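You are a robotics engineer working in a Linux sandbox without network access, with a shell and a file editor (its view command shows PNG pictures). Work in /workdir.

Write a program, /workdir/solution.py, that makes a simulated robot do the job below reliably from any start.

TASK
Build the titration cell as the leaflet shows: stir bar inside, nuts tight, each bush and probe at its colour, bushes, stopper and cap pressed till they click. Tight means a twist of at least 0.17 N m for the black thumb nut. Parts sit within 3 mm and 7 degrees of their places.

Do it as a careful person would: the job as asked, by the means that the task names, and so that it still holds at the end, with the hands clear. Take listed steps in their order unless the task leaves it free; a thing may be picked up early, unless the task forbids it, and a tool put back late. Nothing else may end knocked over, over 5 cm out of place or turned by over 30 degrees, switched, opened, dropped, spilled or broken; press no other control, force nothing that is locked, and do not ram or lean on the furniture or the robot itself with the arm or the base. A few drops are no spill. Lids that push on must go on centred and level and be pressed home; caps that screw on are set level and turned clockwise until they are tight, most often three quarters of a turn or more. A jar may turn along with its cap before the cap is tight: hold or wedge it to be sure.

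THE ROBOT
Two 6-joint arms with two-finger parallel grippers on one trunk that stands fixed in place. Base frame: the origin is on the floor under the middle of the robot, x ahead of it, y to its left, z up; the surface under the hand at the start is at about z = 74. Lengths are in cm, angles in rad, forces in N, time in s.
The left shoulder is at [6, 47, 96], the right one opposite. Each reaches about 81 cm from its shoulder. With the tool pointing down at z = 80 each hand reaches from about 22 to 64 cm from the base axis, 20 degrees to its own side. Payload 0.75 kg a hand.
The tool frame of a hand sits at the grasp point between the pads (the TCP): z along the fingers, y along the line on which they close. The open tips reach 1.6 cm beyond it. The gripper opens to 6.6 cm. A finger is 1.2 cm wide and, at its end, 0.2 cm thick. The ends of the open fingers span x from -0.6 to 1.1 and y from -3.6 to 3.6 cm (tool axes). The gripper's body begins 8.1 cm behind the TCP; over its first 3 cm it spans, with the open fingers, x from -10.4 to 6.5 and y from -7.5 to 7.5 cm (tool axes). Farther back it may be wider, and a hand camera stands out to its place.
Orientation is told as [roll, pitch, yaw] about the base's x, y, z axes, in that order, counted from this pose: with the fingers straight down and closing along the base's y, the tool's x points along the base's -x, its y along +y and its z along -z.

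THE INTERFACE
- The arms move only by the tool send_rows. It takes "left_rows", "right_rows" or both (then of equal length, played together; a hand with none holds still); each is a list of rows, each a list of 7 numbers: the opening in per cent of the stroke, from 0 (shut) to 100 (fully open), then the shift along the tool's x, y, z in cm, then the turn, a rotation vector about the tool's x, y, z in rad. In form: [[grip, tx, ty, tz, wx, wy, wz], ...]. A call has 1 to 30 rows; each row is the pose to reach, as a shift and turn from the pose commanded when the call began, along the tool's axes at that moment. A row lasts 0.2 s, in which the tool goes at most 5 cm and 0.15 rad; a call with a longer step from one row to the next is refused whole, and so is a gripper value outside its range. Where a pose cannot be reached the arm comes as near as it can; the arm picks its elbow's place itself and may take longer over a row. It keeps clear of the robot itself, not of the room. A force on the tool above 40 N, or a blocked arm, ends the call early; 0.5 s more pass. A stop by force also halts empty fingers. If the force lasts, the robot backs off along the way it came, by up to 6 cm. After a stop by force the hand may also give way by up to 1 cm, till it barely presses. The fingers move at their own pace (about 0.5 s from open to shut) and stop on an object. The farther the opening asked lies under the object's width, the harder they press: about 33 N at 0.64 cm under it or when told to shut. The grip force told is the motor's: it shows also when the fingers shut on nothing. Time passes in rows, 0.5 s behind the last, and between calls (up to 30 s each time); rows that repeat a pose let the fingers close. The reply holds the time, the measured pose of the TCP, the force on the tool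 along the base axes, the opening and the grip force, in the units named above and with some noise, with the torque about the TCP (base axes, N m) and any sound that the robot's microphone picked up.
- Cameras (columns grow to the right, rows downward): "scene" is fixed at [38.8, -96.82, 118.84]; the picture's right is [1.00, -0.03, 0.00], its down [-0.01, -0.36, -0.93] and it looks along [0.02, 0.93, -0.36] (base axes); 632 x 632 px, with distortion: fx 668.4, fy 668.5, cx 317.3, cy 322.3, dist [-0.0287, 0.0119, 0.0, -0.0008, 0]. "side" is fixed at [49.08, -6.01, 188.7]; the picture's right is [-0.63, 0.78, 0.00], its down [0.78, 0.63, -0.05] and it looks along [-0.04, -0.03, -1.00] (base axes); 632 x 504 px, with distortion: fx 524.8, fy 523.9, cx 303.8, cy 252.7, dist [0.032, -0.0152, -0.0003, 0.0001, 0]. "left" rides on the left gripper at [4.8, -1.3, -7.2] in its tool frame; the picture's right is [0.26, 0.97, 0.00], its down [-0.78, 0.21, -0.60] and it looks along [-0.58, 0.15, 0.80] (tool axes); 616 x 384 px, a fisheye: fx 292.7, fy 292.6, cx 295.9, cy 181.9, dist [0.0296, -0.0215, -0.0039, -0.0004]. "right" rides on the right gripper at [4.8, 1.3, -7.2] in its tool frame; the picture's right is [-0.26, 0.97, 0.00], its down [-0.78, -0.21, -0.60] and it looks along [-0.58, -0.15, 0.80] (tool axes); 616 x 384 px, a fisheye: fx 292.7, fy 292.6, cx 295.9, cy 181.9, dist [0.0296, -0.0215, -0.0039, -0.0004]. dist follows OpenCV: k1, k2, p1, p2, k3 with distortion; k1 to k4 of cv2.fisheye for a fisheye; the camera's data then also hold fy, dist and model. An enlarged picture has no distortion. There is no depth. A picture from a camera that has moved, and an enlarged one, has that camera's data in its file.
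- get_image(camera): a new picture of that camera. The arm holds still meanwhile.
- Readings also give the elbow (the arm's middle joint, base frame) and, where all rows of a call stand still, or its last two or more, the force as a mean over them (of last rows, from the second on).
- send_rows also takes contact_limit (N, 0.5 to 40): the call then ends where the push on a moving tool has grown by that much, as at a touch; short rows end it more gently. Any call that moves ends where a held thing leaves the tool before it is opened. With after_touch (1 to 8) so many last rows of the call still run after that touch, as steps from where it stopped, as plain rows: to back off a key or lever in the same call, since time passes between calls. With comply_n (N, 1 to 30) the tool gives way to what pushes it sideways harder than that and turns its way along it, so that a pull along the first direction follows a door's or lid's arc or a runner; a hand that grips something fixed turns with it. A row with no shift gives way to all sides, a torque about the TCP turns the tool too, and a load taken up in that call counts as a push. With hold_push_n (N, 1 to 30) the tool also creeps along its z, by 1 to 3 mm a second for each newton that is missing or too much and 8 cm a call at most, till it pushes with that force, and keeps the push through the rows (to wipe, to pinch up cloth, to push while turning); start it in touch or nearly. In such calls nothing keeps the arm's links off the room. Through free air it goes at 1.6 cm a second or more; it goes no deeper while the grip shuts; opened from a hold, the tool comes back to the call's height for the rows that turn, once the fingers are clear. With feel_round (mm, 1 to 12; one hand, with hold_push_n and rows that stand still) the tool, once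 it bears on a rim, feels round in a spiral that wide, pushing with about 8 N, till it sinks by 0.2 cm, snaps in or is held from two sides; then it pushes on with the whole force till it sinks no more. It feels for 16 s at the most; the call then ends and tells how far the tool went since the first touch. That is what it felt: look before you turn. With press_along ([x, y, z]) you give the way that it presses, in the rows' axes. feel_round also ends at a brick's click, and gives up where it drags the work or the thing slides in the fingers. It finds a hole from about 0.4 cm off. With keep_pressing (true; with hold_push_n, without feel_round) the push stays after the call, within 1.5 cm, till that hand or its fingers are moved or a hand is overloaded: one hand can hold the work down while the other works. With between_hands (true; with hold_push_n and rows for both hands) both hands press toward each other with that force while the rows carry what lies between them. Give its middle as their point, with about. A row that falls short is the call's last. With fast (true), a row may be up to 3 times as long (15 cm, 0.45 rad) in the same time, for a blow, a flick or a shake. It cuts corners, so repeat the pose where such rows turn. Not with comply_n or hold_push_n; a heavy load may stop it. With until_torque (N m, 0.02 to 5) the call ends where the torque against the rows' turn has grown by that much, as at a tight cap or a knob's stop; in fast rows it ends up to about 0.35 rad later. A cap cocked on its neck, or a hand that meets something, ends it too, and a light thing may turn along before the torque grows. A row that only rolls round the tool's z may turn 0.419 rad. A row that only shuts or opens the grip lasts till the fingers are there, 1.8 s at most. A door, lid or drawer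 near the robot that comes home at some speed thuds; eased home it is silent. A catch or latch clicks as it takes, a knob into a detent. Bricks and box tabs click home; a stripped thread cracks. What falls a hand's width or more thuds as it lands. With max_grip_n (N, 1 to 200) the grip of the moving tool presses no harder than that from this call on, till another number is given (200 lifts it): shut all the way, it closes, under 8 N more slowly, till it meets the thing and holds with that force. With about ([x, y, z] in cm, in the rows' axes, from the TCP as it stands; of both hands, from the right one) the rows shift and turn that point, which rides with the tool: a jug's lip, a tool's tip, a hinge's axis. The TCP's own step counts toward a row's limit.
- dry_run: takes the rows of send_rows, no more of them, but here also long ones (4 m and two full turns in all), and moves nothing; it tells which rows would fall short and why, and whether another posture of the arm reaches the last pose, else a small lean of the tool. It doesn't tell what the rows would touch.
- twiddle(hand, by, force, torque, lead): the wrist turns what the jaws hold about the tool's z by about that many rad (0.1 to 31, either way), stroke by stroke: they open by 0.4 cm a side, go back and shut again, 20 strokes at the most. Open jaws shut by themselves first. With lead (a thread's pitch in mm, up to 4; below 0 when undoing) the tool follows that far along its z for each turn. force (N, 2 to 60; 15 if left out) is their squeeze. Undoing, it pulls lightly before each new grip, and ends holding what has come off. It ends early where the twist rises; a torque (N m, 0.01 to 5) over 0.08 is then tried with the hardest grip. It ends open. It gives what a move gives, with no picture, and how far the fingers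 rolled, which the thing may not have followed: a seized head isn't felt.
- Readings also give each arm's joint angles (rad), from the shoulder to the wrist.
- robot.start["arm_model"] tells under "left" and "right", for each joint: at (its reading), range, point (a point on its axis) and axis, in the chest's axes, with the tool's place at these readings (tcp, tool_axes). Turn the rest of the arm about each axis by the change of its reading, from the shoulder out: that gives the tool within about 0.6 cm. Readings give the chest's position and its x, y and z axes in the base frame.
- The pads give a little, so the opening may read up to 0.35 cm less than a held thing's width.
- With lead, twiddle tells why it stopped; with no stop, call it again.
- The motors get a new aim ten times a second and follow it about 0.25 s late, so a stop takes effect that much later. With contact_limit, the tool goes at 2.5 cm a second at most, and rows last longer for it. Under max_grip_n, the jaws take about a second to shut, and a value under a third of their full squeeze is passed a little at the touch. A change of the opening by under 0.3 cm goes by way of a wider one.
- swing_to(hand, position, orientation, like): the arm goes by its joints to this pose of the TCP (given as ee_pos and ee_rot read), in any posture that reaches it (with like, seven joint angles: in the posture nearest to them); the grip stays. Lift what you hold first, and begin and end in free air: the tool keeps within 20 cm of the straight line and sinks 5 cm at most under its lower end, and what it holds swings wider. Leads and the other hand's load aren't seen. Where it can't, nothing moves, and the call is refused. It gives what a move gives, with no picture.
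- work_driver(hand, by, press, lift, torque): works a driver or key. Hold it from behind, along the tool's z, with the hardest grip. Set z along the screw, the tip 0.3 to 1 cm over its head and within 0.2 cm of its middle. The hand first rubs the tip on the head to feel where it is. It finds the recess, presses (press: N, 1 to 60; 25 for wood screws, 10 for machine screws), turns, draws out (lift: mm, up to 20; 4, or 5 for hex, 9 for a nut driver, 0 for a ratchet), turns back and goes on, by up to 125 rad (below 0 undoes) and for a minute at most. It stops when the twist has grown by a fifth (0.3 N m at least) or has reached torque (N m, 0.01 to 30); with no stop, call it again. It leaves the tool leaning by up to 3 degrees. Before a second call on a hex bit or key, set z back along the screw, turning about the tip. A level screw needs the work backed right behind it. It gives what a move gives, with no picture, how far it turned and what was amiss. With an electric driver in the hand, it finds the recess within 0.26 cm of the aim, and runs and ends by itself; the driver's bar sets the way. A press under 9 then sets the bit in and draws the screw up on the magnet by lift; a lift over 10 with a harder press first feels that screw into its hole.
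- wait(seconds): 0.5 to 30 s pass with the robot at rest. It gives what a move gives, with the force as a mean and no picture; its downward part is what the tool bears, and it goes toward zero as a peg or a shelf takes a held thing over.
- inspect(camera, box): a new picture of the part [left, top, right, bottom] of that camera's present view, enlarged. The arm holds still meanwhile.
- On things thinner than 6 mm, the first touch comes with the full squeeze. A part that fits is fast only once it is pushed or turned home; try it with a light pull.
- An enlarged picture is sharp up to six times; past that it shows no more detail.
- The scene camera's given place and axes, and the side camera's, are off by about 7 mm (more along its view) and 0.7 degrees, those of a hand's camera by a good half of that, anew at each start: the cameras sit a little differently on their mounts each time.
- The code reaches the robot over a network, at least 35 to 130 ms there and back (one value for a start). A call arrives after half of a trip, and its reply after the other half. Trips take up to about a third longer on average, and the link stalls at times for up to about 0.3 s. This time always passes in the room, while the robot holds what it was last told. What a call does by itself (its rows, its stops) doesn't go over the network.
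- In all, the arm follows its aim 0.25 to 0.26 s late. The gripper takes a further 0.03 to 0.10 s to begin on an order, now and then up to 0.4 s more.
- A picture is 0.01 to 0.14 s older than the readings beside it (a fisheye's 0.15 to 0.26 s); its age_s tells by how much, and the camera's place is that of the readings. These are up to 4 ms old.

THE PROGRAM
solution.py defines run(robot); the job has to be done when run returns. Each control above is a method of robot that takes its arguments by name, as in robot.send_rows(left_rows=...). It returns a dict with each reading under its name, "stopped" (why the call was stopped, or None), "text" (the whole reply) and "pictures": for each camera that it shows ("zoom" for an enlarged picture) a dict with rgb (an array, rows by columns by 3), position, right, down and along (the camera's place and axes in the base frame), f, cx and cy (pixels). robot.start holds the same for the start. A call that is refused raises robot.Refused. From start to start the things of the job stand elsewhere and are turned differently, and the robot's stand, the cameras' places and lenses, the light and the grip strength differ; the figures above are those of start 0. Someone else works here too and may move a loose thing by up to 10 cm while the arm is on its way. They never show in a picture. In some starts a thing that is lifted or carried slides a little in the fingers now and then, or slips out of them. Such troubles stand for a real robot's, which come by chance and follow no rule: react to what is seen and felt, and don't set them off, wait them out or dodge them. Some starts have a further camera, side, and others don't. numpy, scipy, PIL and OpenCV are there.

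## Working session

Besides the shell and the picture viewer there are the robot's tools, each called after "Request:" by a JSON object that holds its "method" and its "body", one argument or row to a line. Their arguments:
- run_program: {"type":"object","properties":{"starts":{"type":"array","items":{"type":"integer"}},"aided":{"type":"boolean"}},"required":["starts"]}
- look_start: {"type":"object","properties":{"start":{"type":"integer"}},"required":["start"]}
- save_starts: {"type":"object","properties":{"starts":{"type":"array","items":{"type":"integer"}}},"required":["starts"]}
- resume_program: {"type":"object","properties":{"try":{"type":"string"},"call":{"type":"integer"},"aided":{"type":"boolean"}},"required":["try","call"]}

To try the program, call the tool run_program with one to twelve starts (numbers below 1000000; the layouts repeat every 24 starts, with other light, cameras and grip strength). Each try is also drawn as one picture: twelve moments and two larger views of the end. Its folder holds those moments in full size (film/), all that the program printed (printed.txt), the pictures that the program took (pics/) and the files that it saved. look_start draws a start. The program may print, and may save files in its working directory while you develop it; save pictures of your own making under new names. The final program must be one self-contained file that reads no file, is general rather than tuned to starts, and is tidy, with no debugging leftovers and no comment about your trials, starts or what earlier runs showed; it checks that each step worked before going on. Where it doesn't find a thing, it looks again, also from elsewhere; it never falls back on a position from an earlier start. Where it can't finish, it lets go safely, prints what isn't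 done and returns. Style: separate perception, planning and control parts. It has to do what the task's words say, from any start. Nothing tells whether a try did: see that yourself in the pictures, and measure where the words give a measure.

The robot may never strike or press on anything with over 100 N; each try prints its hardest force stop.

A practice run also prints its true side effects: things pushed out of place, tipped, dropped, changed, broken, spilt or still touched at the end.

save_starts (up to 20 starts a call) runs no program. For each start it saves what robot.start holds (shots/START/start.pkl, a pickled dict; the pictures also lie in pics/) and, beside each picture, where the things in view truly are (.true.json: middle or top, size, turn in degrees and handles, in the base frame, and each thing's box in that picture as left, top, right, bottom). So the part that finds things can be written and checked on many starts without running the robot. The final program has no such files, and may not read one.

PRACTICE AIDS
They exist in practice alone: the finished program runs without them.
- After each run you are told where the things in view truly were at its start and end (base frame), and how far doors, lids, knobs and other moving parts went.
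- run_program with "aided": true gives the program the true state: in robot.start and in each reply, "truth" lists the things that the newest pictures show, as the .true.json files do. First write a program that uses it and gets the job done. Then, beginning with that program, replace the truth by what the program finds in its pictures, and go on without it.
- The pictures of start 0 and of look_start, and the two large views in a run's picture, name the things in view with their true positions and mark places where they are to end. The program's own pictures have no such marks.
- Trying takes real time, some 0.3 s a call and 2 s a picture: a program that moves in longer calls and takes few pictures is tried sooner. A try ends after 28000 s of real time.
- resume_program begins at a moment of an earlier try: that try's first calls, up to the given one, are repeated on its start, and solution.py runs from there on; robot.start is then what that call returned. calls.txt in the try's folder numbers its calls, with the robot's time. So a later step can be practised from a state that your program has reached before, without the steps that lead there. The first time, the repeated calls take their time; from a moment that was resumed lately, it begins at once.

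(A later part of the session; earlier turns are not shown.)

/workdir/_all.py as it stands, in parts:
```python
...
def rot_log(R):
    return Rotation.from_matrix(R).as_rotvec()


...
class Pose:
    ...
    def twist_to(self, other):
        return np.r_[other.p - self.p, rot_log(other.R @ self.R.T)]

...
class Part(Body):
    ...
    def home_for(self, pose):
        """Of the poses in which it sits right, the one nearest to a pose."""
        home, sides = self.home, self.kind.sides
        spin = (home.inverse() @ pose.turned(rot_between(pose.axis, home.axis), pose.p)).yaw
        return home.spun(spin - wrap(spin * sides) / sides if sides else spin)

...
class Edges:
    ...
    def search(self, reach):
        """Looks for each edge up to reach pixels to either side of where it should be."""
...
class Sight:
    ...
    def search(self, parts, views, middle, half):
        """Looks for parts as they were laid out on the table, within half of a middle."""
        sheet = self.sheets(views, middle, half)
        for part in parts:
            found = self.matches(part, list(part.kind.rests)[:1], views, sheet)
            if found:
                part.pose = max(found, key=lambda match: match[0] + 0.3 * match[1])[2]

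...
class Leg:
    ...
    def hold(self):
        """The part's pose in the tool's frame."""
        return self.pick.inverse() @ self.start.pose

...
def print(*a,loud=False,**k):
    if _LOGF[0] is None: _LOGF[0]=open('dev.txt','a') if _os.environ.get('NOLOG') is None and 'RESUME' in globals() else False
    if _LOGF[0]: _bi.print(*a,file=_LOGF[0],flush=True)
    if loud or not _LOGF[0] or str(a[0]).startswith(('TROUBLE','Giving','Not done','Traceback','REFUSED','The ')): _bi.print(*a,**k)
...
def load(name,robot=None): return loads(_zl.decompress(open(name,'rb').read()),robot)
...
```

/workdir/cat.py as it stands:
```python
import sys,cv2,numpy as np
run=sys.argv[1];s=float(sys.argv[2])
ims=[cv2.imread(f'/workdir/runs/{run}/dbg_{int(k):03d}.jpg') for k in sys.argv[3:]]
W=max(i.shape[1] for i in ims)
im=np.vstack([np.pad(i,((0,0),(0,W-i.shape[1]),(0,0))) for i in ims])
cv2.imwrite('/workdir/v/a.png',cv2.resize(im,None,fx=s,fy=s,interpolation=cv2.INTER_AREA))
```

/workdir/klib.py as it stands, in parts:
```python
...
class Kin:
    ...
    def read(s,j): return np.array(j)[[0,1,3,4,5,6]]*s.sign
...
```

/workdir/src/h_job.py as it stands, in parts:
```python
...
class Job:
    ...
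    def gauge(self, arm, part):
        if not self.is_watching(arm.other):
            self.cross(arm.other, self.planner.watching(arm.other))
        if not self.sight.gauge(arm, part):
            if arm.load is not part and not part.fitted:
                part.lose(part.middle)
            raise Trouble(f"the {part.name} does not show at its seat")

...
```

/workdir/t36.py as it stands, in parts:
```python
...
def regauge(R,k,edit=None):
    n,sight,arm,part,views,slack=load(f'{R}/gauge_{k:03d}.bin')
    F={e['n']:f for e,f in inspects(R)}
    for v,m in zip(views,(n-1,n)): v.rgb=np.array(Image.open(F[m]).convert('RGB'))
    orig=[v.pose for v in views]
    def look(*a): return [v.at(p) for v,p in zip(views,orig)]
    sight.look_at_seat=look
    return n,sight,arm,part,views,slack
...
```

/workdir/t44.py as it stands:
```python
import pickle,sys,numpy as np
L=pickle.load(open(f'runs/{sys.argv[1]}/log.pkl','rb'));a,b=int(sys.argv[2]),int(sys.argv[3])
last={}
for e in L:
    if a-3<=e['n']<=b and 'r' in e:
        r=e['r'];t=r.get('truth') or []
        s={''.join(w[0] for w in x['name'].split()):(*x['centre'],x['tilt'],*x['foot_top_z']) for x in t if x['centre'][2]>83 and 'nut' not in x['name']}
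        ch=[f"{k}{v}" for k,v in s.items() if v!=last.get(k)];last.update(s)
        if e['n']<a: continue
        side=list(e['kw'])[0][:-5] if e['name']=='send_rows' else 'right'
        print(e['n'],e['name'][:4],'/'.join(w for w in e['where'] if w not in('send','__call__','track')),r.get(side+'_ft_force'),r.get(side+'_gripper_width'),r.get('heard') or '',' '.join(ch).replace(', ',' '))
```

View /workdir/v/a.png

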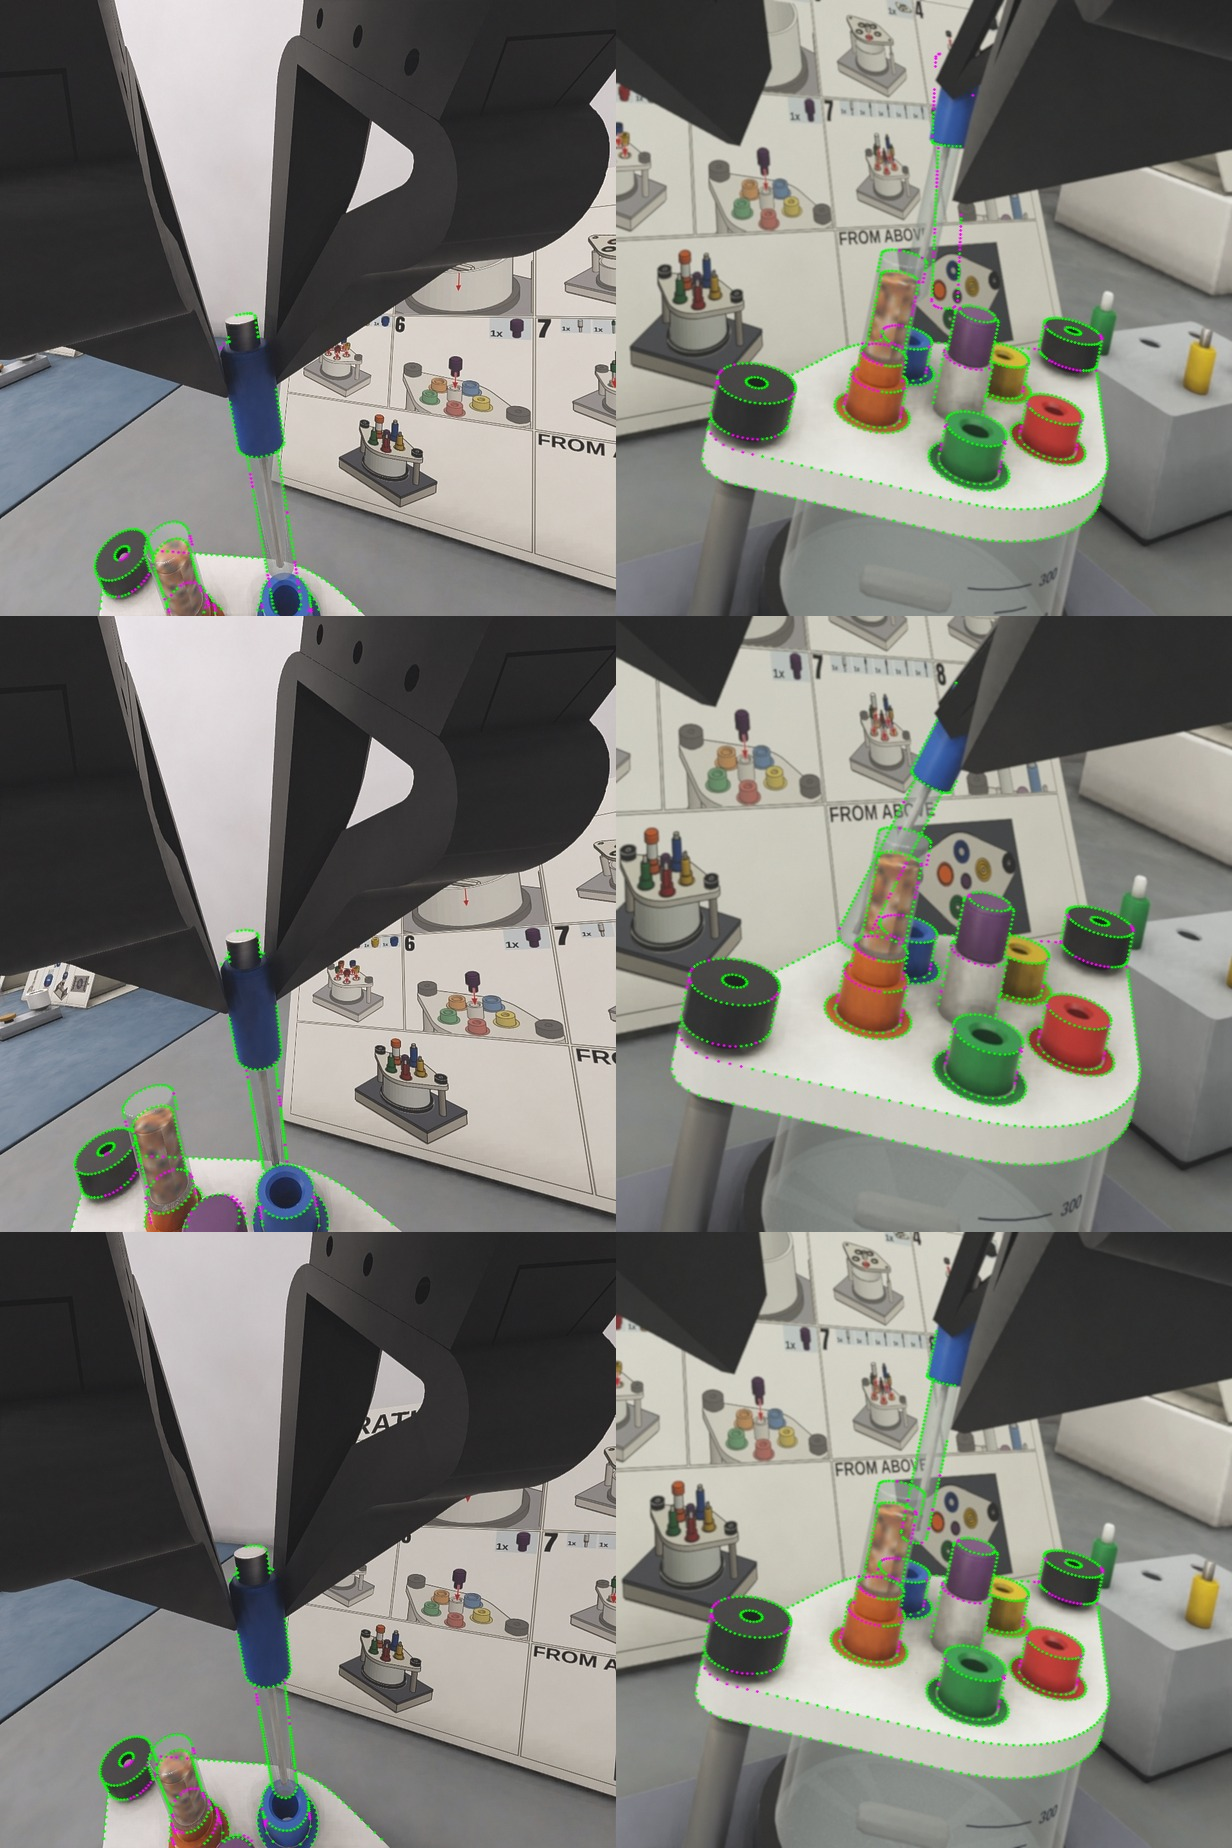

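```bash
cd /workdir && cat src/d_vision.py; cat t36.py
```

```text
# ======================================================================================
# Perception: pictures, and fitting shapes to their edges
# ======================================================================================

FISHEYE_RIM = 1.05
FAINTEST_STEP, CLEAR_STEP = 3.0, 16.0
# For each colour: the middle and half width of its hues in degrees, and its least saturation.
HUE_RANGES = {"red": (-1, 11, 0.42), "orange": (24, 13, 0.3), "yellow": (51, 13, 0.4),
              "green": (135, 25, 0.25), "blue": (222, 14, 0.42), "purple": (293, 25, 0.18)}


def lens_forward(model, dist, rays):
    """Rays in a camera's axes to distorted coordinates at unit focal length."""
    if model == "fisheye":
        across = np.hypot(rays[..., 0], rays[..., 1]) + 1e-12
        angle = np.minimum(np.arctan2(across, rays[..., 2]), 1.35)
        bent = angle * np.polyval([*dist[::-1], 1.0], angle ** 2)
        return rays[..., :2] * (bent / across)[..., None]
    xy = rays[..., :2] / np.maximum(rays[..., 2:], 1e-3)
    if dist is None:
        return xy
    k1, k2, p1, p2, k3 = dist
    x, y = xy[..., 0], xy[..., 1]
    r2 = np.minimum(x * x + y * y, 2.0)
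    gain = 1 + r2 * (k1 + r2 * (k2 + r2 * k3))
    return np.stack([x * gain + 2 * p1 * x * y + p2 * (r2 + 2 * x * x),
                     y * gain + p1 * (r2 + 2 * y * y) + 2 * p2 * x * y], -1)


class View:
    """A picture with its lens. told is the camera's pose by the robot, pose the best known.

    rig lists the bodies that ride with the camera, in its frame, and others the other arm's.
    """

    def __init__(self, picture):
        axes = np.array([picture[k] for k in ("right", "down", "along")], float).T
        self.told = Pose(picture["position"], Rotation.from_matrix(axes).as_matrix())
        self.pose = self.told
        self.focal = np.array([picture["f"], picture.get("fy", picture["f"])], float)
        self.centre = np.array([picture["cx"], picture["cy"]], float)
        self.model = picture.get("model")
        self.dist = None if picture.get("dist") is None else np.array(picture["dist"], float)
        self.rgb = np.asarray(picture["rgb"], np.uint8)
        self.size = np.array(self.rgb.shape[1::-1])
        self.blurs, self.rig, self.others = {}, [], []

    def at(self, pose):
        view = copy.copy(self)
        view.pose = pose
        return view

    def blurred(self, sigma):
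        if sigma not in self.blurs:
            self.blurs[sigma] = cv2.GaussianBlur(self.rgb, (0, 0), sigma)
        return self.blurs[sigma]

    @cached_property
    def masks(self):
        """For each colour, the pixels that have it."""
        value, low = self.rgb.max(-1), self.rgb.min(-1)
        plain = (low > 50) & (value < 245) & (low > 0.78 * value)
        grey = np.median(self.rgb[plain], axis=0) if plain.any() else np.full(3, 128.0)
        balanced = (self.blurred(0.6) / grey).astype(np.float32)
        hue, saturation, value = cv2.split(cv2.cvtColor(balanced, cv2.COLOR_RGB2HSV))
        masks = {colour: (np.abs((hue - middle + 180) % 360 - 180) < half)
                 & (saturation > least) & (value > 0.2)
                 for colour, (middle, half, least) in HUE_RANGES.items()}
        coarse = np.clip(np.where(value < 0.6, 1.0, value)[::4, ::4] * 100, 0, 255)
        around = cv2.resize(cv2.medianBlur(coarse.astype(np.uint8), 31), tuple(self.size)) / 100
        masks["black"] = (value < 0.72 * around) & (saturation < 0.3)
        masks["white"] = (value > 1.1 * around) & (saturation < 0.15)
        return masks

    def project(self, points):
        rays = (np.asarray(points) - self.pose.p) @ self.pose.R
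        return lens_forward(self.model, self.dist, rays) * self.focal + self.centre

    def rays(self, pixels):
        """Directions, in base axes, along which these pixels look."""
        bent = (np.asarray(pixels, float) - self.centre) / self.focal
        ideal = bent.copy()
        for _ in range(12):
            if self.model == "fisheye":
                angle = np.linalg.norm(ideal, axis=-1, keepdims=True) + 1e-12
                rays = np.concatenate([ideal * np.sin(angle) / angle, np.cos(angle)], -1)
            else:
                rays = np.concatenate([ideal, np.ones_like(ideal[..., :1])], -1)
            ideal = ideal + bent - lens_forward(self.model, self.dist, rays)
        return unit(rays) @ self.pose.R.T

    def on_level(self, pixels, z):
        rays = self.rays(pixels)
        return self.pose.p + rays * (z - self.pose.p[2]) / np.minimum(rays[..., 2:], -1e-3)

    def contains(self, pixels, margin=3.0):
        inside = ((pixels > margin) & (pixels < self.size - 1 - margin)).all(-1)
        if self.model == "fisheye":
            inside &= np.linalg.norm((pixels - self.centre) / self.focal, axis=-1) < FISHEYE_RIM
        return inside

    def shows(self, points, covers):
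        """Which of the points are in the picture and behind none of the covers."""
        shown = self.contains(self.project(points))
        for cover in [*(b.at(self.pose @ b.pose) for b in self.rig), *self.others, *covers]:
            if shown.any():
                shown[shown] = ~cover.hides(self.pose.p, points[shown], cover.shape.halo)
        return shown

    def scale(self, points):
        """Pixels per cm at these points."""
        return self.focal[0] / np.linalg.norm(np.asarray(points) - self.pose.p, axis=-1)

    def slopes(self, points):
        """Pixels, and how they change as the points move: n x 2 and n x 2 x 3."""
        pixels = self.project(points)
        moved = self.project(points[:, None] + 1e-4 * np.eye(3))
        return pixels, (moved - pixels[:, None]).transpose(0, 2, 1) / 1e-4

    def sample(self, pixels, sigma=0.6):
        flat = np.asarray(pixels, np.float32).reshape(-1, pixels.shape[-2], 2)
        colours = cv2.remap(self.blurred(sigma), flat, None, cv2.INTER_LINEAR,
                            borderMode=cv2.BORDER_REPLICATE)
        return colours.reshape(*pixels.shape[:-1], 3).astype(np.float32)


class Edges:
    """The edges that a body should show in a view, and where the picture has them."""

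    def __init__(self, view, body, covers, most=500):
        self.view, self.body = view, body
        point, tangent, first, second, look, crease = body.shape.edges.transpose(1, 0, 2)
        toward = unit(body.pose.inverse()(view.pose.p) - point)
        facing = (first * toward).sum(1), (second * toward).sum(1)
        is_outline = (facing[0] > 0) != (facing[1] > 0)
        is_crease = (facing[0] > 0.08) & (facing[1] > 0.08)
        contrast = np.where(is_outline[:, None], look, crease * is_crease[:, None])
        outward = np.where(is_outline[:, None], first + second, second - first)
        keep = np.flatnonzero(np.abs(contrast).sum(1) > 0)
        keep = keep[~body.hides(view.pose.p, body.pose(point[keep]), -0.03)]
        keep = keep[view.shows(body.pose(point[keep]), [c for c in covers if c.name != body.name])]
        keep = keep[::len(keep) // most + 1]
        self.index, self.local, self.contrast = keep, point[keep], contrast[keep]
        self.pixels, slopes = view.slopes(body.pose(self.local))
        along = unit(np.einsum("nij,nj->ni", slopes, tangent[keep] @ body.pose.R.T))
        across = along[:, ::-1] * [1, -1]
        side = np.einsum("ni,nij,nj->n", across, slopes, outward[keep] @ body.pose.R.T)
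        self.along, self.across = along, across * np.sign(side)[:, None]
        self.found = self.pixels.copy()
        self.weight, self.offset = np.zeros((2, len(keep)))

    def __len__(self):
        return len(self.local)

    def steps(self, colour_steps):
        """How strongly colour steps (outside to inside) agree with the expected contrast."""
        contrast = self.contrast.reshape(len(self), *[1] * (colour_steps.ndim - 2), 3)
        either = np.linalg.norm(colour_steps, axis=-1) * 0.5
        return np.where(contrast[..., 0] == EITHER[0], either, (colour_steps * contrast).sum(-1))

    def search(self, reach):
        """Looks for each edge up to reach pixels to either side of where it should be."""
        if not len(self):
            return self
        pitch = 0.5 if reach < 6 else 1.0
        half = int(reach / pitch) + 3
        offsets = np.arange(-half, half + 1) * pitch
        line = self.pixels[:, None] + self.across[:, None] * offsets[:, None]
        sigma = 0.6 if reach < 6 else 1.0
        colours = sum(self.view.sample(line + s * self.along[:, None], sigma)
                      for s in (-1.2, 0.0, 1.2)) / 3
        span = round(1 / pitch)
        strength = self.steps(colours[:, :-2 * span] - colours[:, 2 * span:])
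        offsets = offsets[span:-span]
        inner = strength[:, 1:-1]
        peak = (inner >= strength[:, :-2]) & (inner > strength[:, 2:]) & (inner > FAINTEST_STEP)
        merit = peak * np.sqrt(np.clip(inner, 0, 90)) * np.exp(-(offsets[1:-1] / reach) ** 2)
        rows, best = np.arange(len(self)), merit.argmax(1)
        a, b, c = (strength[rows, best + k] for k in range(3))
        fraction = np.clip(0.5 * (a - c) / np.minimum(a - 2 * b + c, -1e-6), -0.5, 0.5)
        self.offset = offsets[best + 1] + fraction * pitch
        self.found = self.pixels + self.across * self.offset[:, None]
        self.weight = (merit[rows, best] > 0) * np.clip(b / CLEAR_STEP, 0.0, 1.0)
        return self

    def hits(self):
        """Which of the edges the picture shows just where they should be."""
        tolerance = 0.9 + 0.035 * self.view.scale(self.body.middle)
        self.search(tolerance + 1.0)
        return (self.weight > 0) & (np.abs(self.offset) < tolerance)

    def score(self, pixels, sigma):
        """How well the edges match at other pixels (n x trials x 2), for each trial."""
        def step(direction):
            reach = direction[:, None] * 1.3 * sigma
            return self.steps(self.view.sample(pixels - reach, sigma)
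                              - self.view.sample(pixels + reach, sigma))

        across, along = step(self.across), np.abs(step(self.along))
        match = (across - along * (across > 0)) / (np.abs(across) + along + 0.3 * CLEAR_STEP)
        return (match * self.view.contains(pixels)).sum(0)


class Unknown:
    """The pose of a view or body, to be estimated under a Gaussian prior along the base axes."""

    def __init__(self, holder, deviations, prior=None):
        self.holder, self.prior = holder, prior or holder.pose
        self.root = np.diag(1 / np.array(deviations, float))
        self.covariance = np.diag(deviations) ** 2

    @property
    def pose(self):
        return self.holder.pose


def spread(shift, turn):
    return [*np.broadcast_to(shift, 3), *np.broadcast_to(turn, 3)]


def fit(views, bodies, covers, unknowns, reach, ties=()):
    """Moves the unknowns till the bodies' edges lie on those in the pictures.

    covers are the things that may hide them; reach is the first search range in cm.
    A tie (a, b, expected, deviations) holds unknown b near a pose expected in the frame of a.
    """
    count = 6 * len(unknowns)
    for stage in (1.0, 0.5, 0.2, 0.0, 0.0):
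        found = []
        for view, body in itertools.product(views, bodies):
            edges = Edges(view, body, covers)
            if len(edges):
                scale = np.median(view.scale(body.pose(edges.local)))
                pixels = float(np.clip(stage * reach * scale, 2.0 + 0.02 * scale, 40.0))
                found.append((edges.search(pixels), pixels, 0.7 + 0.008 * scale))
        for _ in range(3):
            normal, pull = np.zeros((count, count)), np.zeros(count)

            def add(rows, misses):
                normal[:] += rows.T @ rows
                pull[:] += rows.T @ misses

            for k, unknown in enumerate(unknowns):
                rows = np.zeros((6, count))
                rows[:, 6 * k:6 * k + 6] = unknown.root
                add(rows, unknown.root @ unknown.pose.twist_to(unknown.prior))
            for tie in ties:
                add(*tie_rows(tie, unknowns))
            for edges, pixels, noise in found:
                add(*edge_rows(edges, unknowns, max(0.5 * noise, 0.2 * pixels), noise))
            step = np.linalg.solve(normal, pull)
            for k, unknown in enumerate(unknowns):
                unknown.holder.pose = unknown.pose.nudged(step[6 * k:6 * k + 6])
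    covariance = np.linalg.inv(normal)
    for k, unknown in enumerate(unknowns):
        unknown.covariance = covariance[6 * k:6 * k + 6, 6 * k:6 * k + 6]


def edge_rows(edges, unknowns, softness, noise):
    points = edges.body.pose(edges.local)
    pixels, slopes = edges.view.slopes(points)
    miss = ((edges.found - pixels) * edges.across).sum(1)
    gradient = np.einsum("ni,nij->nj", edges.across, slopes)
    rows = np.zeros((len(edges), 6 * len(unknowns)))
    for k, unknown in enumerate(unknowns):
        sign = (unknown.holder is edges.body) - (unknown.holder is edges.view)
        if sign:
            rows[:, 6 * k:6 * k + 6] = sign * np.c_[gradient,
                                                    np.cross(points - unknown.pose.p, gradient)]
    root = np.sqrt(edges.weight / (1 + (miss / softness) ** 2)) / max(noise, 2 * softness)
    return rows * root[:, None], miss * root


def tie_rows(tie, unknowns):
    a, b, expected, deviations = tie
    root = np.diag(1 / np.array(deviations, float))
    rows = np.zeros((6, 6 * len(unknowns)))
    i, j = 6 * unknowns.index(a), 6 * unknowns.index(b)
    rows[:, i:i + 6], rows[:, j:j + 6] = -root @ lever(b.pose.p - a.pose.p), root
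    return rows, root @ b.pose.twist_to(a.pose @ expected)


def support(views, bodies, covers, least=12):
    """The share of the expected edges that the pictures show; 0 if too few are in view."""
    hits = np.concatenate([Edges(view, body, covers).hits()
                           for view, body in itertools.product(views, bodies)])
    return float(hits.mean()) if len(hits) >= least else 0.0


def in_sight(view, bodies, covers, least=40):
    """Whether a view should show enough of some bodies' edges to be located by them."""
    return sum(len(Edges(view, body, covers)) for body in bodies) >= least


def best_move(views, bodies, covers, twists, about, grain):
    """Of many small moves of the bodies, the one after which their edges match best.

    The twists turn about a point and lie about grain cm apart at the bodies.
    Returns that twist and the mean score of the edges.
    """
    turns = Rotation.from_rotvec(twists[:, 3:]).as_matrix()
    total, count = np.zeros(len(twists)), 0
    for view, body in itertools.product(views, bodies):
        edges = Edges(view, body, covers, 120)
        if len(edges):
            sigma = float(np.clip(round(grain * view.scale(body.middle) / 1.5), 1, 6))
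            moved = np.einsum("tij,nj->nti", turns, body.pose(edges.local) - about)
            total += edges.score(view.project(moved + about + twists[:, :3]), sigma)
            count += len(edges)
    merit = total * (1 - 0.1 * (twists ** 2).sum(1) / ((twists ** 2).sum(1).max() + 1e-9))
    best = int(np.argmax(merit))
    return twists[best], total[best] / max(count, 40)


def sweep(views, body, covers, ways, size, about):
    """Moves a body along three twists, its far end by up to size, to where its edges match best."""
    reach = np.linalg.norm(body.pose(body.shape.hull.corners) - about, axis=1).max()
    twists = grid(*[span(size, size / 5)] * 3) @ ways * spread(1.0, 1 / max(reach, 2.5))
    twist, _ = best_move(views, [body], covers, twists, about, size / 5)
    body.pose = body.pose.turned(rot_exp(twist[3:]), about).shifted(twist[:3])


def aim_camera(view, bodies, covers, angle):
    """Turns a view's pose, by up to an angle, to where the bodies' edges match best."""
    distance = np.linalg.norm(bodies[0].middle - view.pose.p)
    for size in (angle, angle / 4):
        turns = grid(span(size, size / 8), span(size, size / 8), span(size, size / 4)) @ view.pose.R.T
        twist, _ = best_move([view], bodies, covers, np.c_[0 * turns, turns], view.pose.p,
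                             distance * size / 8)
        view.pose = view.pose.nudged(-twist)
# trace after a gauge: python3 t36.py RUN GAUGE [count]
from t33 import *
import _all
def regauge(R,k,edit=None):
    n,sight,arm,part,views,slack=load(f'{R}/gauge_{k:03d}.bin')
    F={e['n']:f for e,f in inspects(R)}
    for v,m in zip(views,(n-1,n)): v.rgb=np.array(Image.open(F[m]).convert('RGB'))
    orig=[v.pose for v in views]
    def look(*a): return [v.at(p) for v,p in zip(views,orig)]
    sight.look_at_seat=look
    return n,sight,arm,part,views,slack
_all.PICS=False;_all.SAVE_GAUGE=False
if __name__=='__main__':
    R='runs/'+sys.argv[1];n,sight,arm,part,views,slack=regauge(R,int(sys.argv[2]))
    sight.gauge(arm,part,slack)
    L=pickle.load(open(R+'/log.pkl','rb'))
    print('q',arm.q,'hold',arm.hold.p,rot_log(arm.hold.R))
    for e in L:
        if n<e['n']<=n+int(sys.argv[3]) and 'r' in e and e['name']=='send_rows':
            q0=arm.q;arm.note(e['r']);pose=arm.tool@arm.hold
            others=[b for b in sight.world.bodies if b is not part]
            g=min((arm.bodies()[0].gap_to(b,1.0),b.name) for b in others)
            print(e['n'],[w for w in e['where'] if w not in('send','__call__','track')][-1],part.home_for(pose).twist_to(pose)[:5]*[1,1,1,57,57],'dq',((arm.q-q0)*1e3).round(),'F',np.round(e['r'][arm.side+'_ft_force']),e['r'].get('heard') or '','gap %.2f %s'%g)
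```

```bash
cd /workdir && python3 cat.py 027_start14 1 13 14 17; python3 t44.py 027_start14 316 350 | cut -c1-150; python3 - <<'E'
import pickle
L=pickle.load(open('runs/027_start14/log.pkl','rb'))
for e in L:
    if 322<=e['n']<=365 and 'r' in e:
        t=[x for x in e['r'].get('truth') or [] if 'nut' in x['name'] or 'lid' in x['name']]
        print(e['n'],[(x['centre'],x['tilt']) for x in t])
E
```

```text
316 send fit/pick/open_to [0.7, 3.1, 3.9] 4.25  
317 insp fit/pick/spot/zoom None None  
318 send grasp/glide [-5.5, -12.7, 4.7] 4.25  
319 send grasp/settle [5.7, 12.6, -4.1] 4.25  
320 send grasp/settle [-2.7, -4.2, -1.8] 4.25  
321 send pick/grasp/shut [-0.7, -3.5, 0.4] 2.32  
322 send pick/glide [3.2, 7.3, -8.8] 2.32  
323 swin stand_by/travel/cross/swing [3.8, 7.4, -7.0] 2.32  
324 send travel/cross [-0.5, -0.3, 4.0] 2.6  
325 send travel/cross [2.0, -1.4, -6.4] 2.6  
326 swin reach/travel/cross/swing [3.2, 6.4, -6.2] 2.32  
327 send travel/cross [0.7, 0.5, 4.7] 2.6  
328 send travel/cross [0.9, 3.8, -6.7] 2.32  
329 swin reach/travel/cross/swing [13.5, 9.1, -1.6] 2.32  
330 send travel/cross [1.7, 0.3, 4.0] 2.32  
331 swin deliver/gauge/cross/swing [1.3, 0.1, 3.3] 2.32  
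332 send gauge/cross [1.9, -0.9, 1.3] 2.6  
333 insp gauge/gauge/look_at_seat/zoom None None  
334 insp gauge/gauge/look_at_seat/zoom None None  
335 send enter/glide [1.6, 0.2, 3.5] 2.32  
336 send enter/settle [2.3, 0.9, -1.1] 2.32  
337 send enter/settle [5.9, 4.1, -0.2] 2.32  
338 send enter/settle [-4.1, -2.1, -2.7] 2.32  
339 send enter/settle [1.3, 1.2, -1.0] 2.32  
340 send enter/settle [-2.9, -1.3, -1.5] 2.32  
341 send enter/settle [3.1, 2.6, -0.5] 2.32  
342 send deliver/enter [-4.4, -4.0, 1.7] 2.32  
343 send enter/glide [-1.6, -1.0, 11.4] 2.32  
344 send enter/glide [-3.6, -3.6, 15.0] 2.32  
345 wait run/assemble/persist/take_stock [-4.9, -4.3, 14.6] 2.32  
346 send reach/glide [1.8, 0.2, -6.9] 2.32  
347 insp gauge/gauge/look_at_seat/zoom None None  
348 insp gauge/gauge/look_at_seat/zoom None None  
349 send enter/glide [14.0, 7.6, -3.8] 2.32  
350 send enter/settle [0.4, 0.7, -0.4] 2.32  
322 [([53.0, -9.9, 85.5], 0), ([34.2, 11.4, 78.6], 0), ([54.4, -2.2, 85.7], 0)]
323 [([53.0, -9.9, 85.5], 0), ([34.3, 11.4, 78.8], 0), ([54.4, -2.2, 85.7], 0)]
324 [([53.0, -9.9, 85.5], 0), ([34.3, 11.5, 78.9], 0), ([54.4, -2.2, 85.7], 0)]
325 [([53.0, -9.9, 85.5], 0), ([34.3, 11.5, 79.0], 0), ([54.4, -2.2, 85.7], 0)]
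326 [([53.0, -9.9, 85.5], 0), ([34.3, 11.5, 79.1], 1), ([54.4, -2.2, 85.7], 0)]
327 [([53.0, -9.9, 85.5], 0), ([34.3, 11.5, 79.1], 1), ([54.4, -2.2, 85.7], 0)]
328 [([53.0, -9.9, 85.5], 0), ([34.4, 11.7, 90.5], 1), ([54.4, -2.2, 85.7], 0)]
329 [([53.0, -9.9, 85.5], 0), ([54.7, -17.9, 90.5], 0), ([54.4, -2.2, 85.7], 0)]
330 [([53.0, -9.9, 85.5], 0), ([54.7, -17.9, 88.1], 0), ([54.4, -2.2, 85.7], 0)]
331 [([53.0, -9.9, 85.5], 0), ([54.6, -17.9, 88.0], 0), ([54.4, -2.2, 85.7], 0)]
332 [([53.0, -9.9, 85.5], 0), ([54.6, -17.9, 88.0], 0), ([54.4, -2.2, 85.7], 0)]
333 [([53.0, -9.9, 85.5], 0), ([54.6, -17.9, 88.0], 0), ([54.4, -2.2, 85.7], 0)]
334 [([53.0, -9.9, 85.5], 0), ([54.6, -17.9, 88.0], 0), ([54.4, -2.2, 85.7], 0)]
335 [([53.0, -9.9, 85.5], 0), ([54.5, -17.8, 87.3], 0), ([54.4, -2.2, 85.7], 0)]
336 [([53.0, -9.9, 85.5], 0), ([54.4, -17.7, 87.3], 0), ([54.4, -2.2, 85.7], 0)]
337 [([53.0, -9.9, 85.5], 0), ([54.5, -17.6, 87.4], 0), ([54.4, -2.2, 85.7], 0)]
338 [([53.0, -9.9, 85.5], 0), ([54.3, -17.7, 87.3], 0), ([54.4, -2.2, 85.7], 0)]
339 [([53.0, -9.9, 85.5], 0), ([54.4, -17.7, 87.3], 0), ([54.4, -2.2, 85.7], 0)]
340 [([53.0, -9.9, 85.5], 0), ([54.4, -17.7, 87.3], 0), ([54.4, -2.2, 85.7], 0)]
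341 [([53.0, -9.9, 85.5], 0), ([54.6, -17.6, 87.4], 0), ([54.4, -2.2, 85.7], 0)]
342 [([53.0, -9.9, 85.5], 0), ([54.5, -17.6, 86.9], 0), ([54.4, -2.2, 85.7], 0)]
343 [([53.0, -9.9, 85.5], 0), ([54.5, -17.6, 86.9], 0), ([54.4, -2.2, 85.7], 0)]
344 [([53.0, -9.9, 85.5], 0), ([54.6, -17.7, 86.8], 5), ([54.4, -2.2, 85.7], 0)]
345 [([53.0, -9.9, 85.5], 0), ([54.6, -17.7, 86.8], 5), ([54.4, -2.2, 85.7], 0)]
346 [([53.0, -9.9, 85.5], 0), ([54.7, -17.5, 88.3], 5), ([54.4, -2.2, 85.7], 0)]
347 [([53.0, -9.9, 85.5], 0), ([54.7, -17.5, 88.3], 5), ([54.4, -2.2, 85.7], 0)]
348 [([53.0, -9.9, 85.5], 0), ([54.7, -17.5, 88.3], 5), ([54.4, -2.2, 85.7], 0)]
349 [([53.0, -9.9, 85.5], 0), ([54.4, -17.6, 87.4], 0), ([54.4, -2.2, 85.7], 0)]
350 [([53.0, -9.9, 85.5], 0), ([54.5, -17.6, 87.5], 0), ([54.4, -2.2, 85.7], 0)]
351 [([53.0, -9.9, 85.5], 0), ([54.4, -17.6, 86.9], 1), ([54.4, -2.2, 85.7], 0)]
352 [([53.0, -9.9, 85.5], 0), ([54.5, -17.7, 86.8], 0), ([54.4, -2.2, 85.7], 0)]
353 [([53.0, -9.9, 85.5], 0), ([54.6, -17.7, 86.8], 5), ([54.4, -2.2, 85.7], 0)]
354 [([53.0, -9.9, 85.5], 0), ([54.5, -17.7, 86.5], 5), ([54.4, -2.2, 85.7], 0)]
355 [([53.0, -9.9, 85.5], 0), ([54.6, -17.6, 88.4], 2), ([54.4, -2.2, 85.7], 0)]
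356 [([53.0, -9.9, 85.5], 0), ([54.6, -17.6, 88.4], 2), ([54.4, -2.2, 85.7], 0)]
357 [([53.0, -9.9, 85.5], 0), ([54.6, -17.6, 88.4], 2), ([54.4, -2.2, 85.7], 0)]
358 [([53.0, -9.9, 85.5], 0), ([54.6, -17.7, 87.7], 0), ([54.4, -2.2, 85.7], 0)]
359 [([53.0, -9.9, 85.5], 0), ([54.4, -17.7, 87.3], 0), ([54.4, -2.2, 85.7], 0)]
360 [([53.0, -9.9, 85.5], 0), ([54.4, -17.6, 87.3], 0), ([54.4, -2.2, 85.7], 0)]
361 [([53.0, -9.9, 85.5], 0), ([54.5, -17.6, 87.3], 0), ([54.4, -2.2, 85.7], 0)]
362 [([53.0, -9.9, 85.5], 0), ([54.5, -17.6, 86.9], 0), ([54.4, -2.2, 85.7], 0)]
363 [([53.0, -9.9, 85.5], 0), ([54.5, -17.6, 86.9], 1), ([54.4, -2.2, 85.7], 0)]
364 [([53.0, -9.9, 85.5], 0), ([54.6, -17.6, 86.8], 10), ([54.4, -2.2, 85.7], 0)]
365 [([53.0, -9.9, 85.5], 0), ([54.6, -17.7, 86.7], 11), ([54.4, -2.2, 85.7], 0)]
```

View /workdir/v/a.png

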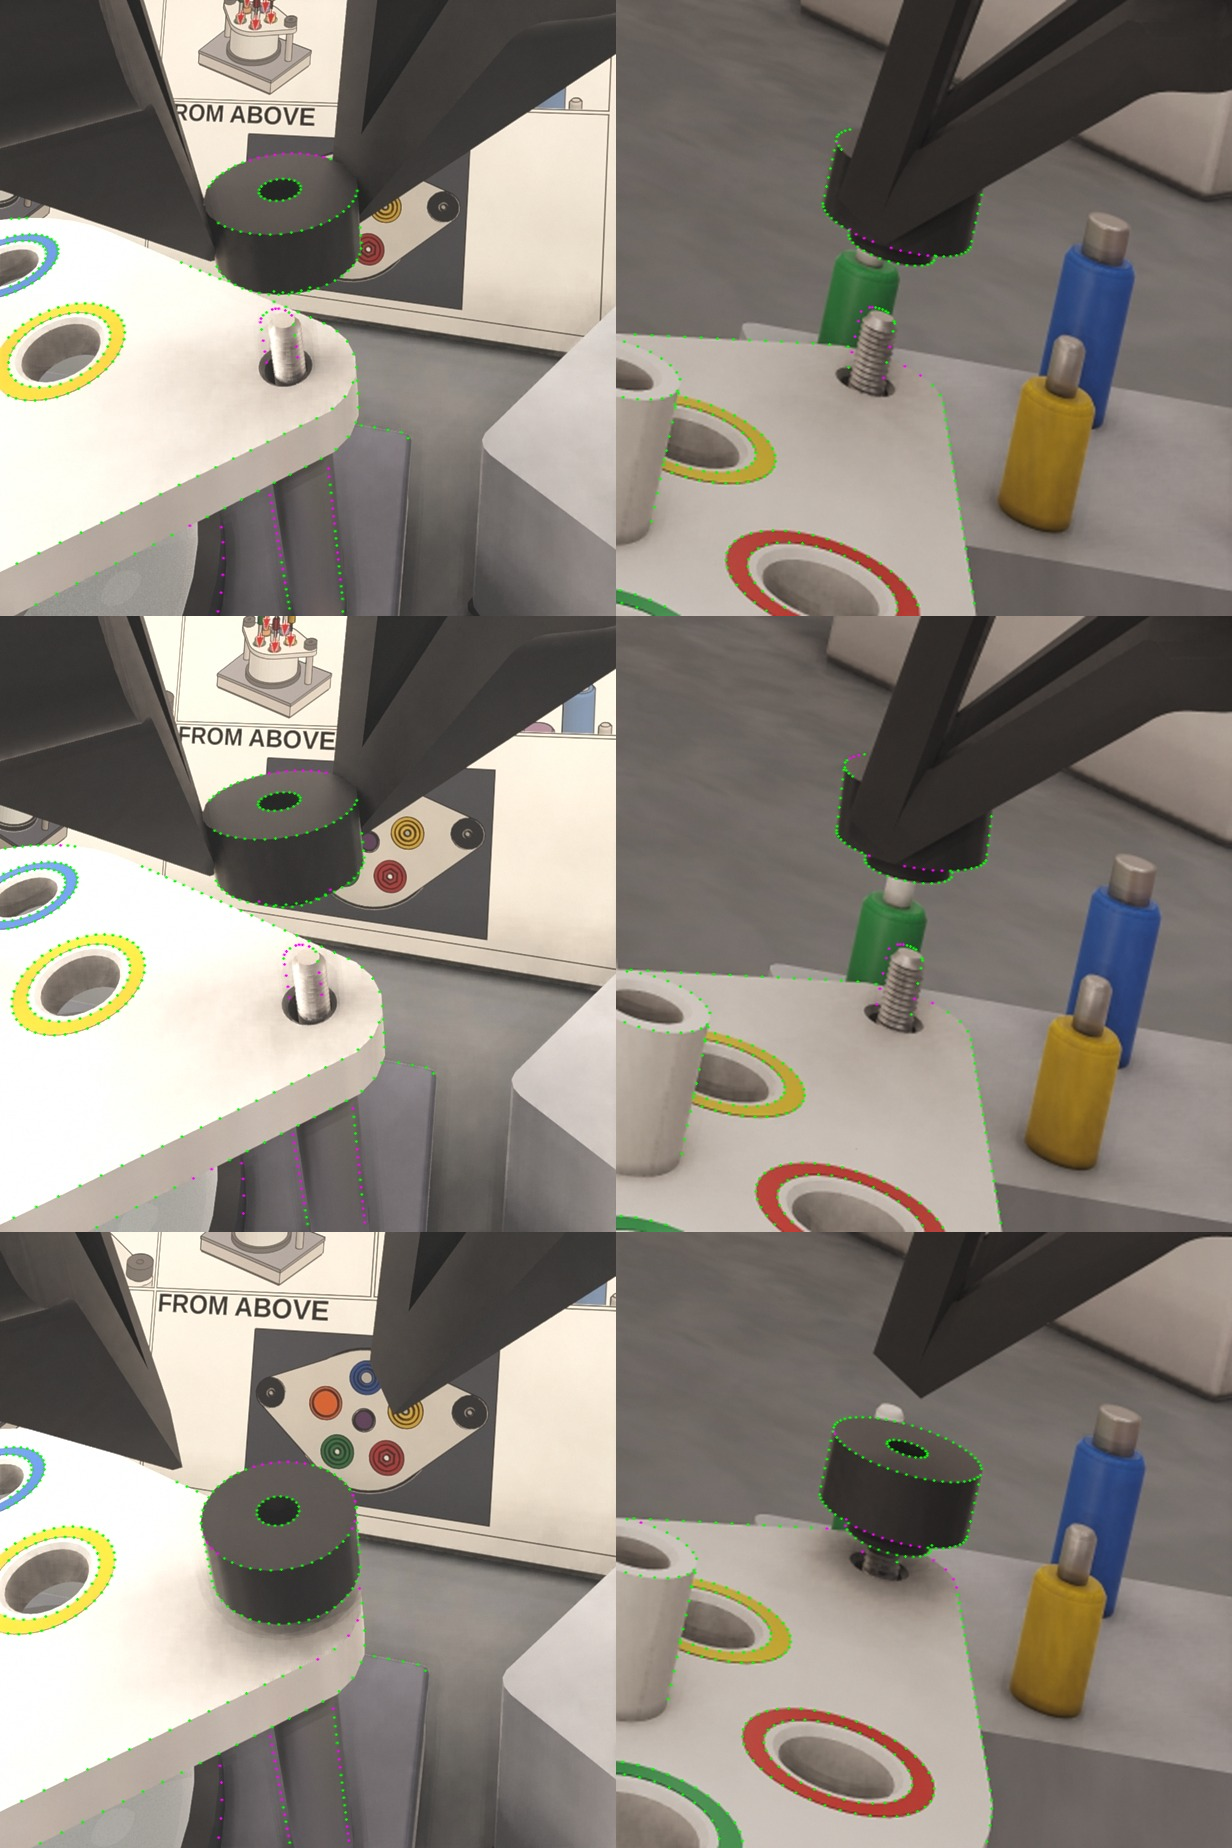

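```bash
cd /workdir && cat t33.py | head -40; sed -n 1,140p src/a_geometry.py
```

```text
from dev import *
def inspects(R):
    L=pickle.load(open(R+'/log.pkl','rb'))
    pics=[e for e in L if e['name'] in('inspect','get_image') and 'r' in e]
    files=sorted([f for f in glob.glob(R+'/pics/*.png') if not os.path.basename(f).startswith('000')],key=lambda f:int(os.path.basename(f).split('_')[0]))
    return list(zip(pics,files))
if __name__=='__main__':
    R='runs/024_start9';I=[(e,f) for e,f in inspects(R) if 'gauge' in e['where'] and 'deliver' in e['where'] and 640<e['n']<800]
    print([(e['n'],os.path.basename(f)) for e,f in I])
    ims=[np.array(Image.open(f))[::-1,::-1] for e,f in I[1::2]]
    sheet([cv2.resize(i[60:440,170:400],None,fx=1.7,fy=1.7,interpolation=cv2.INTER_CUBIC) for i in ims[1:]],'v/a.png',4)
import copy
import heapq
import itertools
from dataclasses import dataclass, field
from functools import cached_property, lru_cache

import cv2
import numpy as np
from scipy.spatial import ConvexHull
from scipy.spatial.transform import Rotation

# ======================================================================================
# Geometry (cm, rad)
# ======================================================================================

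UP = np.array([0.0, 0.0, 1.0])
ORIGIN = np.zeros(3)


def unit(v):
    v = np.asarray(v, float)
    return v / (np.linalg.norm(v, axis=-1, keepdims=True) + 1e-12)


def wrap(angle):
    return (angle + np.pi) % (2 * np.pi) - np.pi


def plane_turn(angle, i, j):
    """The rotation, or a stack of them, that takes axis i toward axis j."""
    R = np.zeros((*np.shape(angle), 3, 3))
    R[..., 3 - i - j, 3 - i - j] = 1.0
    R[..., i, i] = R[..., j, j] = np.cos(angle)
    R[..., j, i] = np.sin(angle)
    R[..., i, j] = -R[..., j, i]
    return R


def rot_z(angle):
    return plane_turn(angle, 0, 1)


def rot_y(angle):
    return plane_turn(angle, 2, 0)


def rot_exp(w):
    return Rotation.from_rotvec(np.array(w, float)).as_matrix()


def rot_log(R):
    return Rotation.from_matrix(R).as_rotvec()


def rot_between(a, b):
    """The least rotation that takes direction a to direction b."""
    axis = np.cross(a, b)
    return rot_exp(unit(axis) * np.arctan2(np.linalg.norm(axis), np.dot(a, b)))


def bearing(v):
    return np.arctan2(v[1], v[0])


def flat_distance(a, b):
    return float(np.hypot(a[0] - b[0], a[1] - b[1]))


def grid(*axes):
    return np.array(list(itertools.product(*axes)), float)


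def span(half, step):
    """Evenly spaced values from -half to half, with 0 among them."""
    count = int(np.ceil(half / step - 1e-9))
    return np.linspace(-half, half, 2 * count + 1)


def lever(arm):
    """Takes a twist about one point to the same twist about a point that lies arm from it."""
    matrix = np.eye(6)
    matrix[:3, 3:] = np.cross(np.eye(3), arm).T
    return matrix


class Pose:
    """A rigid transform: rotation R, then shift p."""

    def __init__(self, p=ORIGIN, R=np.eye(3)):
        self.p, self.R = np.array(p, float), np.array(R, float)

    def __matmul__(self, other):
        R = self.R @ other.R
        return Pose(self.R @ other.p + self.p, 1.5 * R - 0.5 * R @ R.T @ R)  # kept orthonormal

    def __call__(self, points):
        return np.asarray(points, float) @ self.R.T + self.p

    def inverse(self):
        return Pose(-self.R.T @ self.p, self.R.T)

    def shifted(self, shift):
        return Pose(self.p + shift, self.R)

    def raised(self, height):
        return self.shifted(UP * height)

    def turned(self, R, about):
        return Pose(about + R @ (self.p - about), R @ self.R)

    def nudged(self, twist):
        """Shifted and turned about its own origin, both along the outer axes."""
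        return Pose(self.p + twist[:3], rot_exp(twist[3:]) @ self.R)

    def spun(self, angle):
        """Turned about its own z axis."""
        return Pose(self.p, self.R @ rot_z(angle))

    def toward(self, other, share):
        return self.nudged(share * self.twist_to(other))

    def twist_to(self, other):
        return np.r_[other.p - self.p, rot_log(other.R @ self.R.T)]

    @property
    def axis(self):
        return self.R[:, 2]

    @property
    def tilt(self):
        return float(np.arccos(np.clip(self.R[2, 2], -1, 1)))

    @property
    def yaw(self):
        return bearing(self.R[:, 0])


class Solid:
    """A convex body, kept as its corners and its bounding planes."""
```

```bash
cd /workdir && cat > t47.py <<'E'
# regauge many: python3 t47.py OUT RUNGLOB kinds
from t36 import *
import re,time
out=[]
def dbg(tag,*a):
    if tag=='gauge': out.append(a[1])
_all.debug=dbg
res={}
for R in sorted(glob.glob('runs/'+sys.argv[2])):
    names={int(m[1]):m[2] for m in re.finditer(r'gauge#(\d+) (.*?) \[',open(R+'/dev.txt').read())}
    L=pickle.load(open(R+'/log.pkl','rb'))
    for k,name in names.items():
        if not re.search(sys.argv[3],name) or not os.path.exists(f'{R}/gauge_{k:03d}.bin'): continue
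        n,sight,arm,part,views,slack=regauge(R,k)
        if slack>1: continue
        held=arm.load is part
        if len(sys.argv)>4 and sys.argv[4]!='HF'[not held]: continue
        out.clear();t=time.process_time();h0=arm.hold
        ok=sight.gauge(arm,part,slack)
        rel=part.home_for(part.pose).twist_to(part.pose) if ok else np.zeros(6)
        res[R,k]=(name,held,ok,out[-1],rel,time.process_time()-t,rot_log(arm.hold.R@h0.R.T) if held else np.zeros(3))
pickle.dump(res,open(sys.argv[1],'wb'))
E
cat > t48.py <<'E'
import pickle,sys,numpy as np
np.set_printoptions(precision=2,suppress=True,linewidth=200)
a,b=[pickle.load(open(f,'rb')) for f in sys.argv[1:3]];thr=float(sys.argv[3])
for k in a:
    if k in b:
        x,y=a[k],b[k]
        if np.abs(x[4]-y[4])[:3].max()>thr or min(y[3][:2])<0.8: print(k[0][5:],k[1],x[0],'HF'[not x[1]],np.array(x[3][:2]),x[4][:3],'->',np.array(y[3][:2]),y[4][:3],'piv %.2f'%y[6][1])
print(len(a),'time',np.mean([x[5] for x in a.values()]),np.mean([x[5] for x in b.values()]),'share',np.mean([x[3][0] for x in a.values()]),np.mean([x[3][0] for x in b.values()]))
E
export OMP_NUM_THREADS=1; cat dev.py | head -30; (timeout 550 python3 t47.py /tmp/p_old.pkl '027_*' probe H & timeout 550 python3 t47.py /tmp/n_old.pkl '02[79]_*' nut; wait)
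```

```text
import glob,json,pickle,sys,os
from PIL import Image
ns={}
_src=''.join(open(f).read()+'\n\n' for f in sorted(glob.glob('/workdir/src/*.py')))
open(f'/workdir/_all{os.getpid()}.tmp','w').write(_src+open('/workdir/hook.py').read());os.replace(f'/workdir/_all{os.getpid()}.tmp','/workdir/_all.py')
from _all import *
import _all
np.set_printoptions(precision=2,suppress=True,linewidth=220)
def pic(f):
    p=json.load(open(f.replace('.png','.json')));p['rgb']=np.array(Image.open(f).convert('RGB'));return p
def lv(f): return View(pic(f))
def draw(view,bodies,covers=(),k=2,slack=0.02,flip=False):
    im=cv2.resize(view.rgb.astype(np.uint8),None,fx=k,fy=k,interpolation=cv2.INTER_CUBIC)
    for b in bodies:
        e=Edges(view,b,covers)
        if not len(e): continue
        for p,w in zip(e.pixels,e.hits()):
            c=(0,255,0) if w else (255,0,255)
            q=(p+0.5)*k-0.5
            cv2.circle(im,(int(round(q[0]*16)),int(round(q[1]*16))),14,c,-1,cv2.LINE_AA,4)
    return im[::-1,::-1].copy() if flip else im
def sheet(ims,out,cols=2,scale=1.0,labels=None):
    W=max(i.shape[1] for i in ims);H=max(i.shape[0] for i in ims);rows=(len(ims)+cols-1)//cols
    M=np.zeros((H*rows,W*cols,3),np.uint8)
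    for k,im in enumerate(ims):
        M[k//cols*H:k//cols*H+im.shape[0],k%cols*W:k%cols*W+im.shape[1]]=im
        if labels: cv2.putText(M,str(labels[k]),(k%cols*W+5,k//cols*H+int(18/scale)),0,0.55/scale,(255,255,0),max(1,int(1.5/scale)))
    if scale!=1: M=cv2.resize(M,None,fx=scale,fy=scale,interpolation=cv2.INTER_AREA)
    Image.fromarray(M).save(out)Traceback (most recent call last):
  File "/workdir/t47.py", line 7, in <module>
    _all.debug=dbg
    ^^^^
NameError: name '_all' is not defined. Did you mean: 'all'?
Traceback (most recent call last):
  File "/workdir/t47.py", line 7, in <module>
    _all.debug=dbg
    ^^^^
NameError: name '_all' is not defined. Did you mean: 'all'?
```

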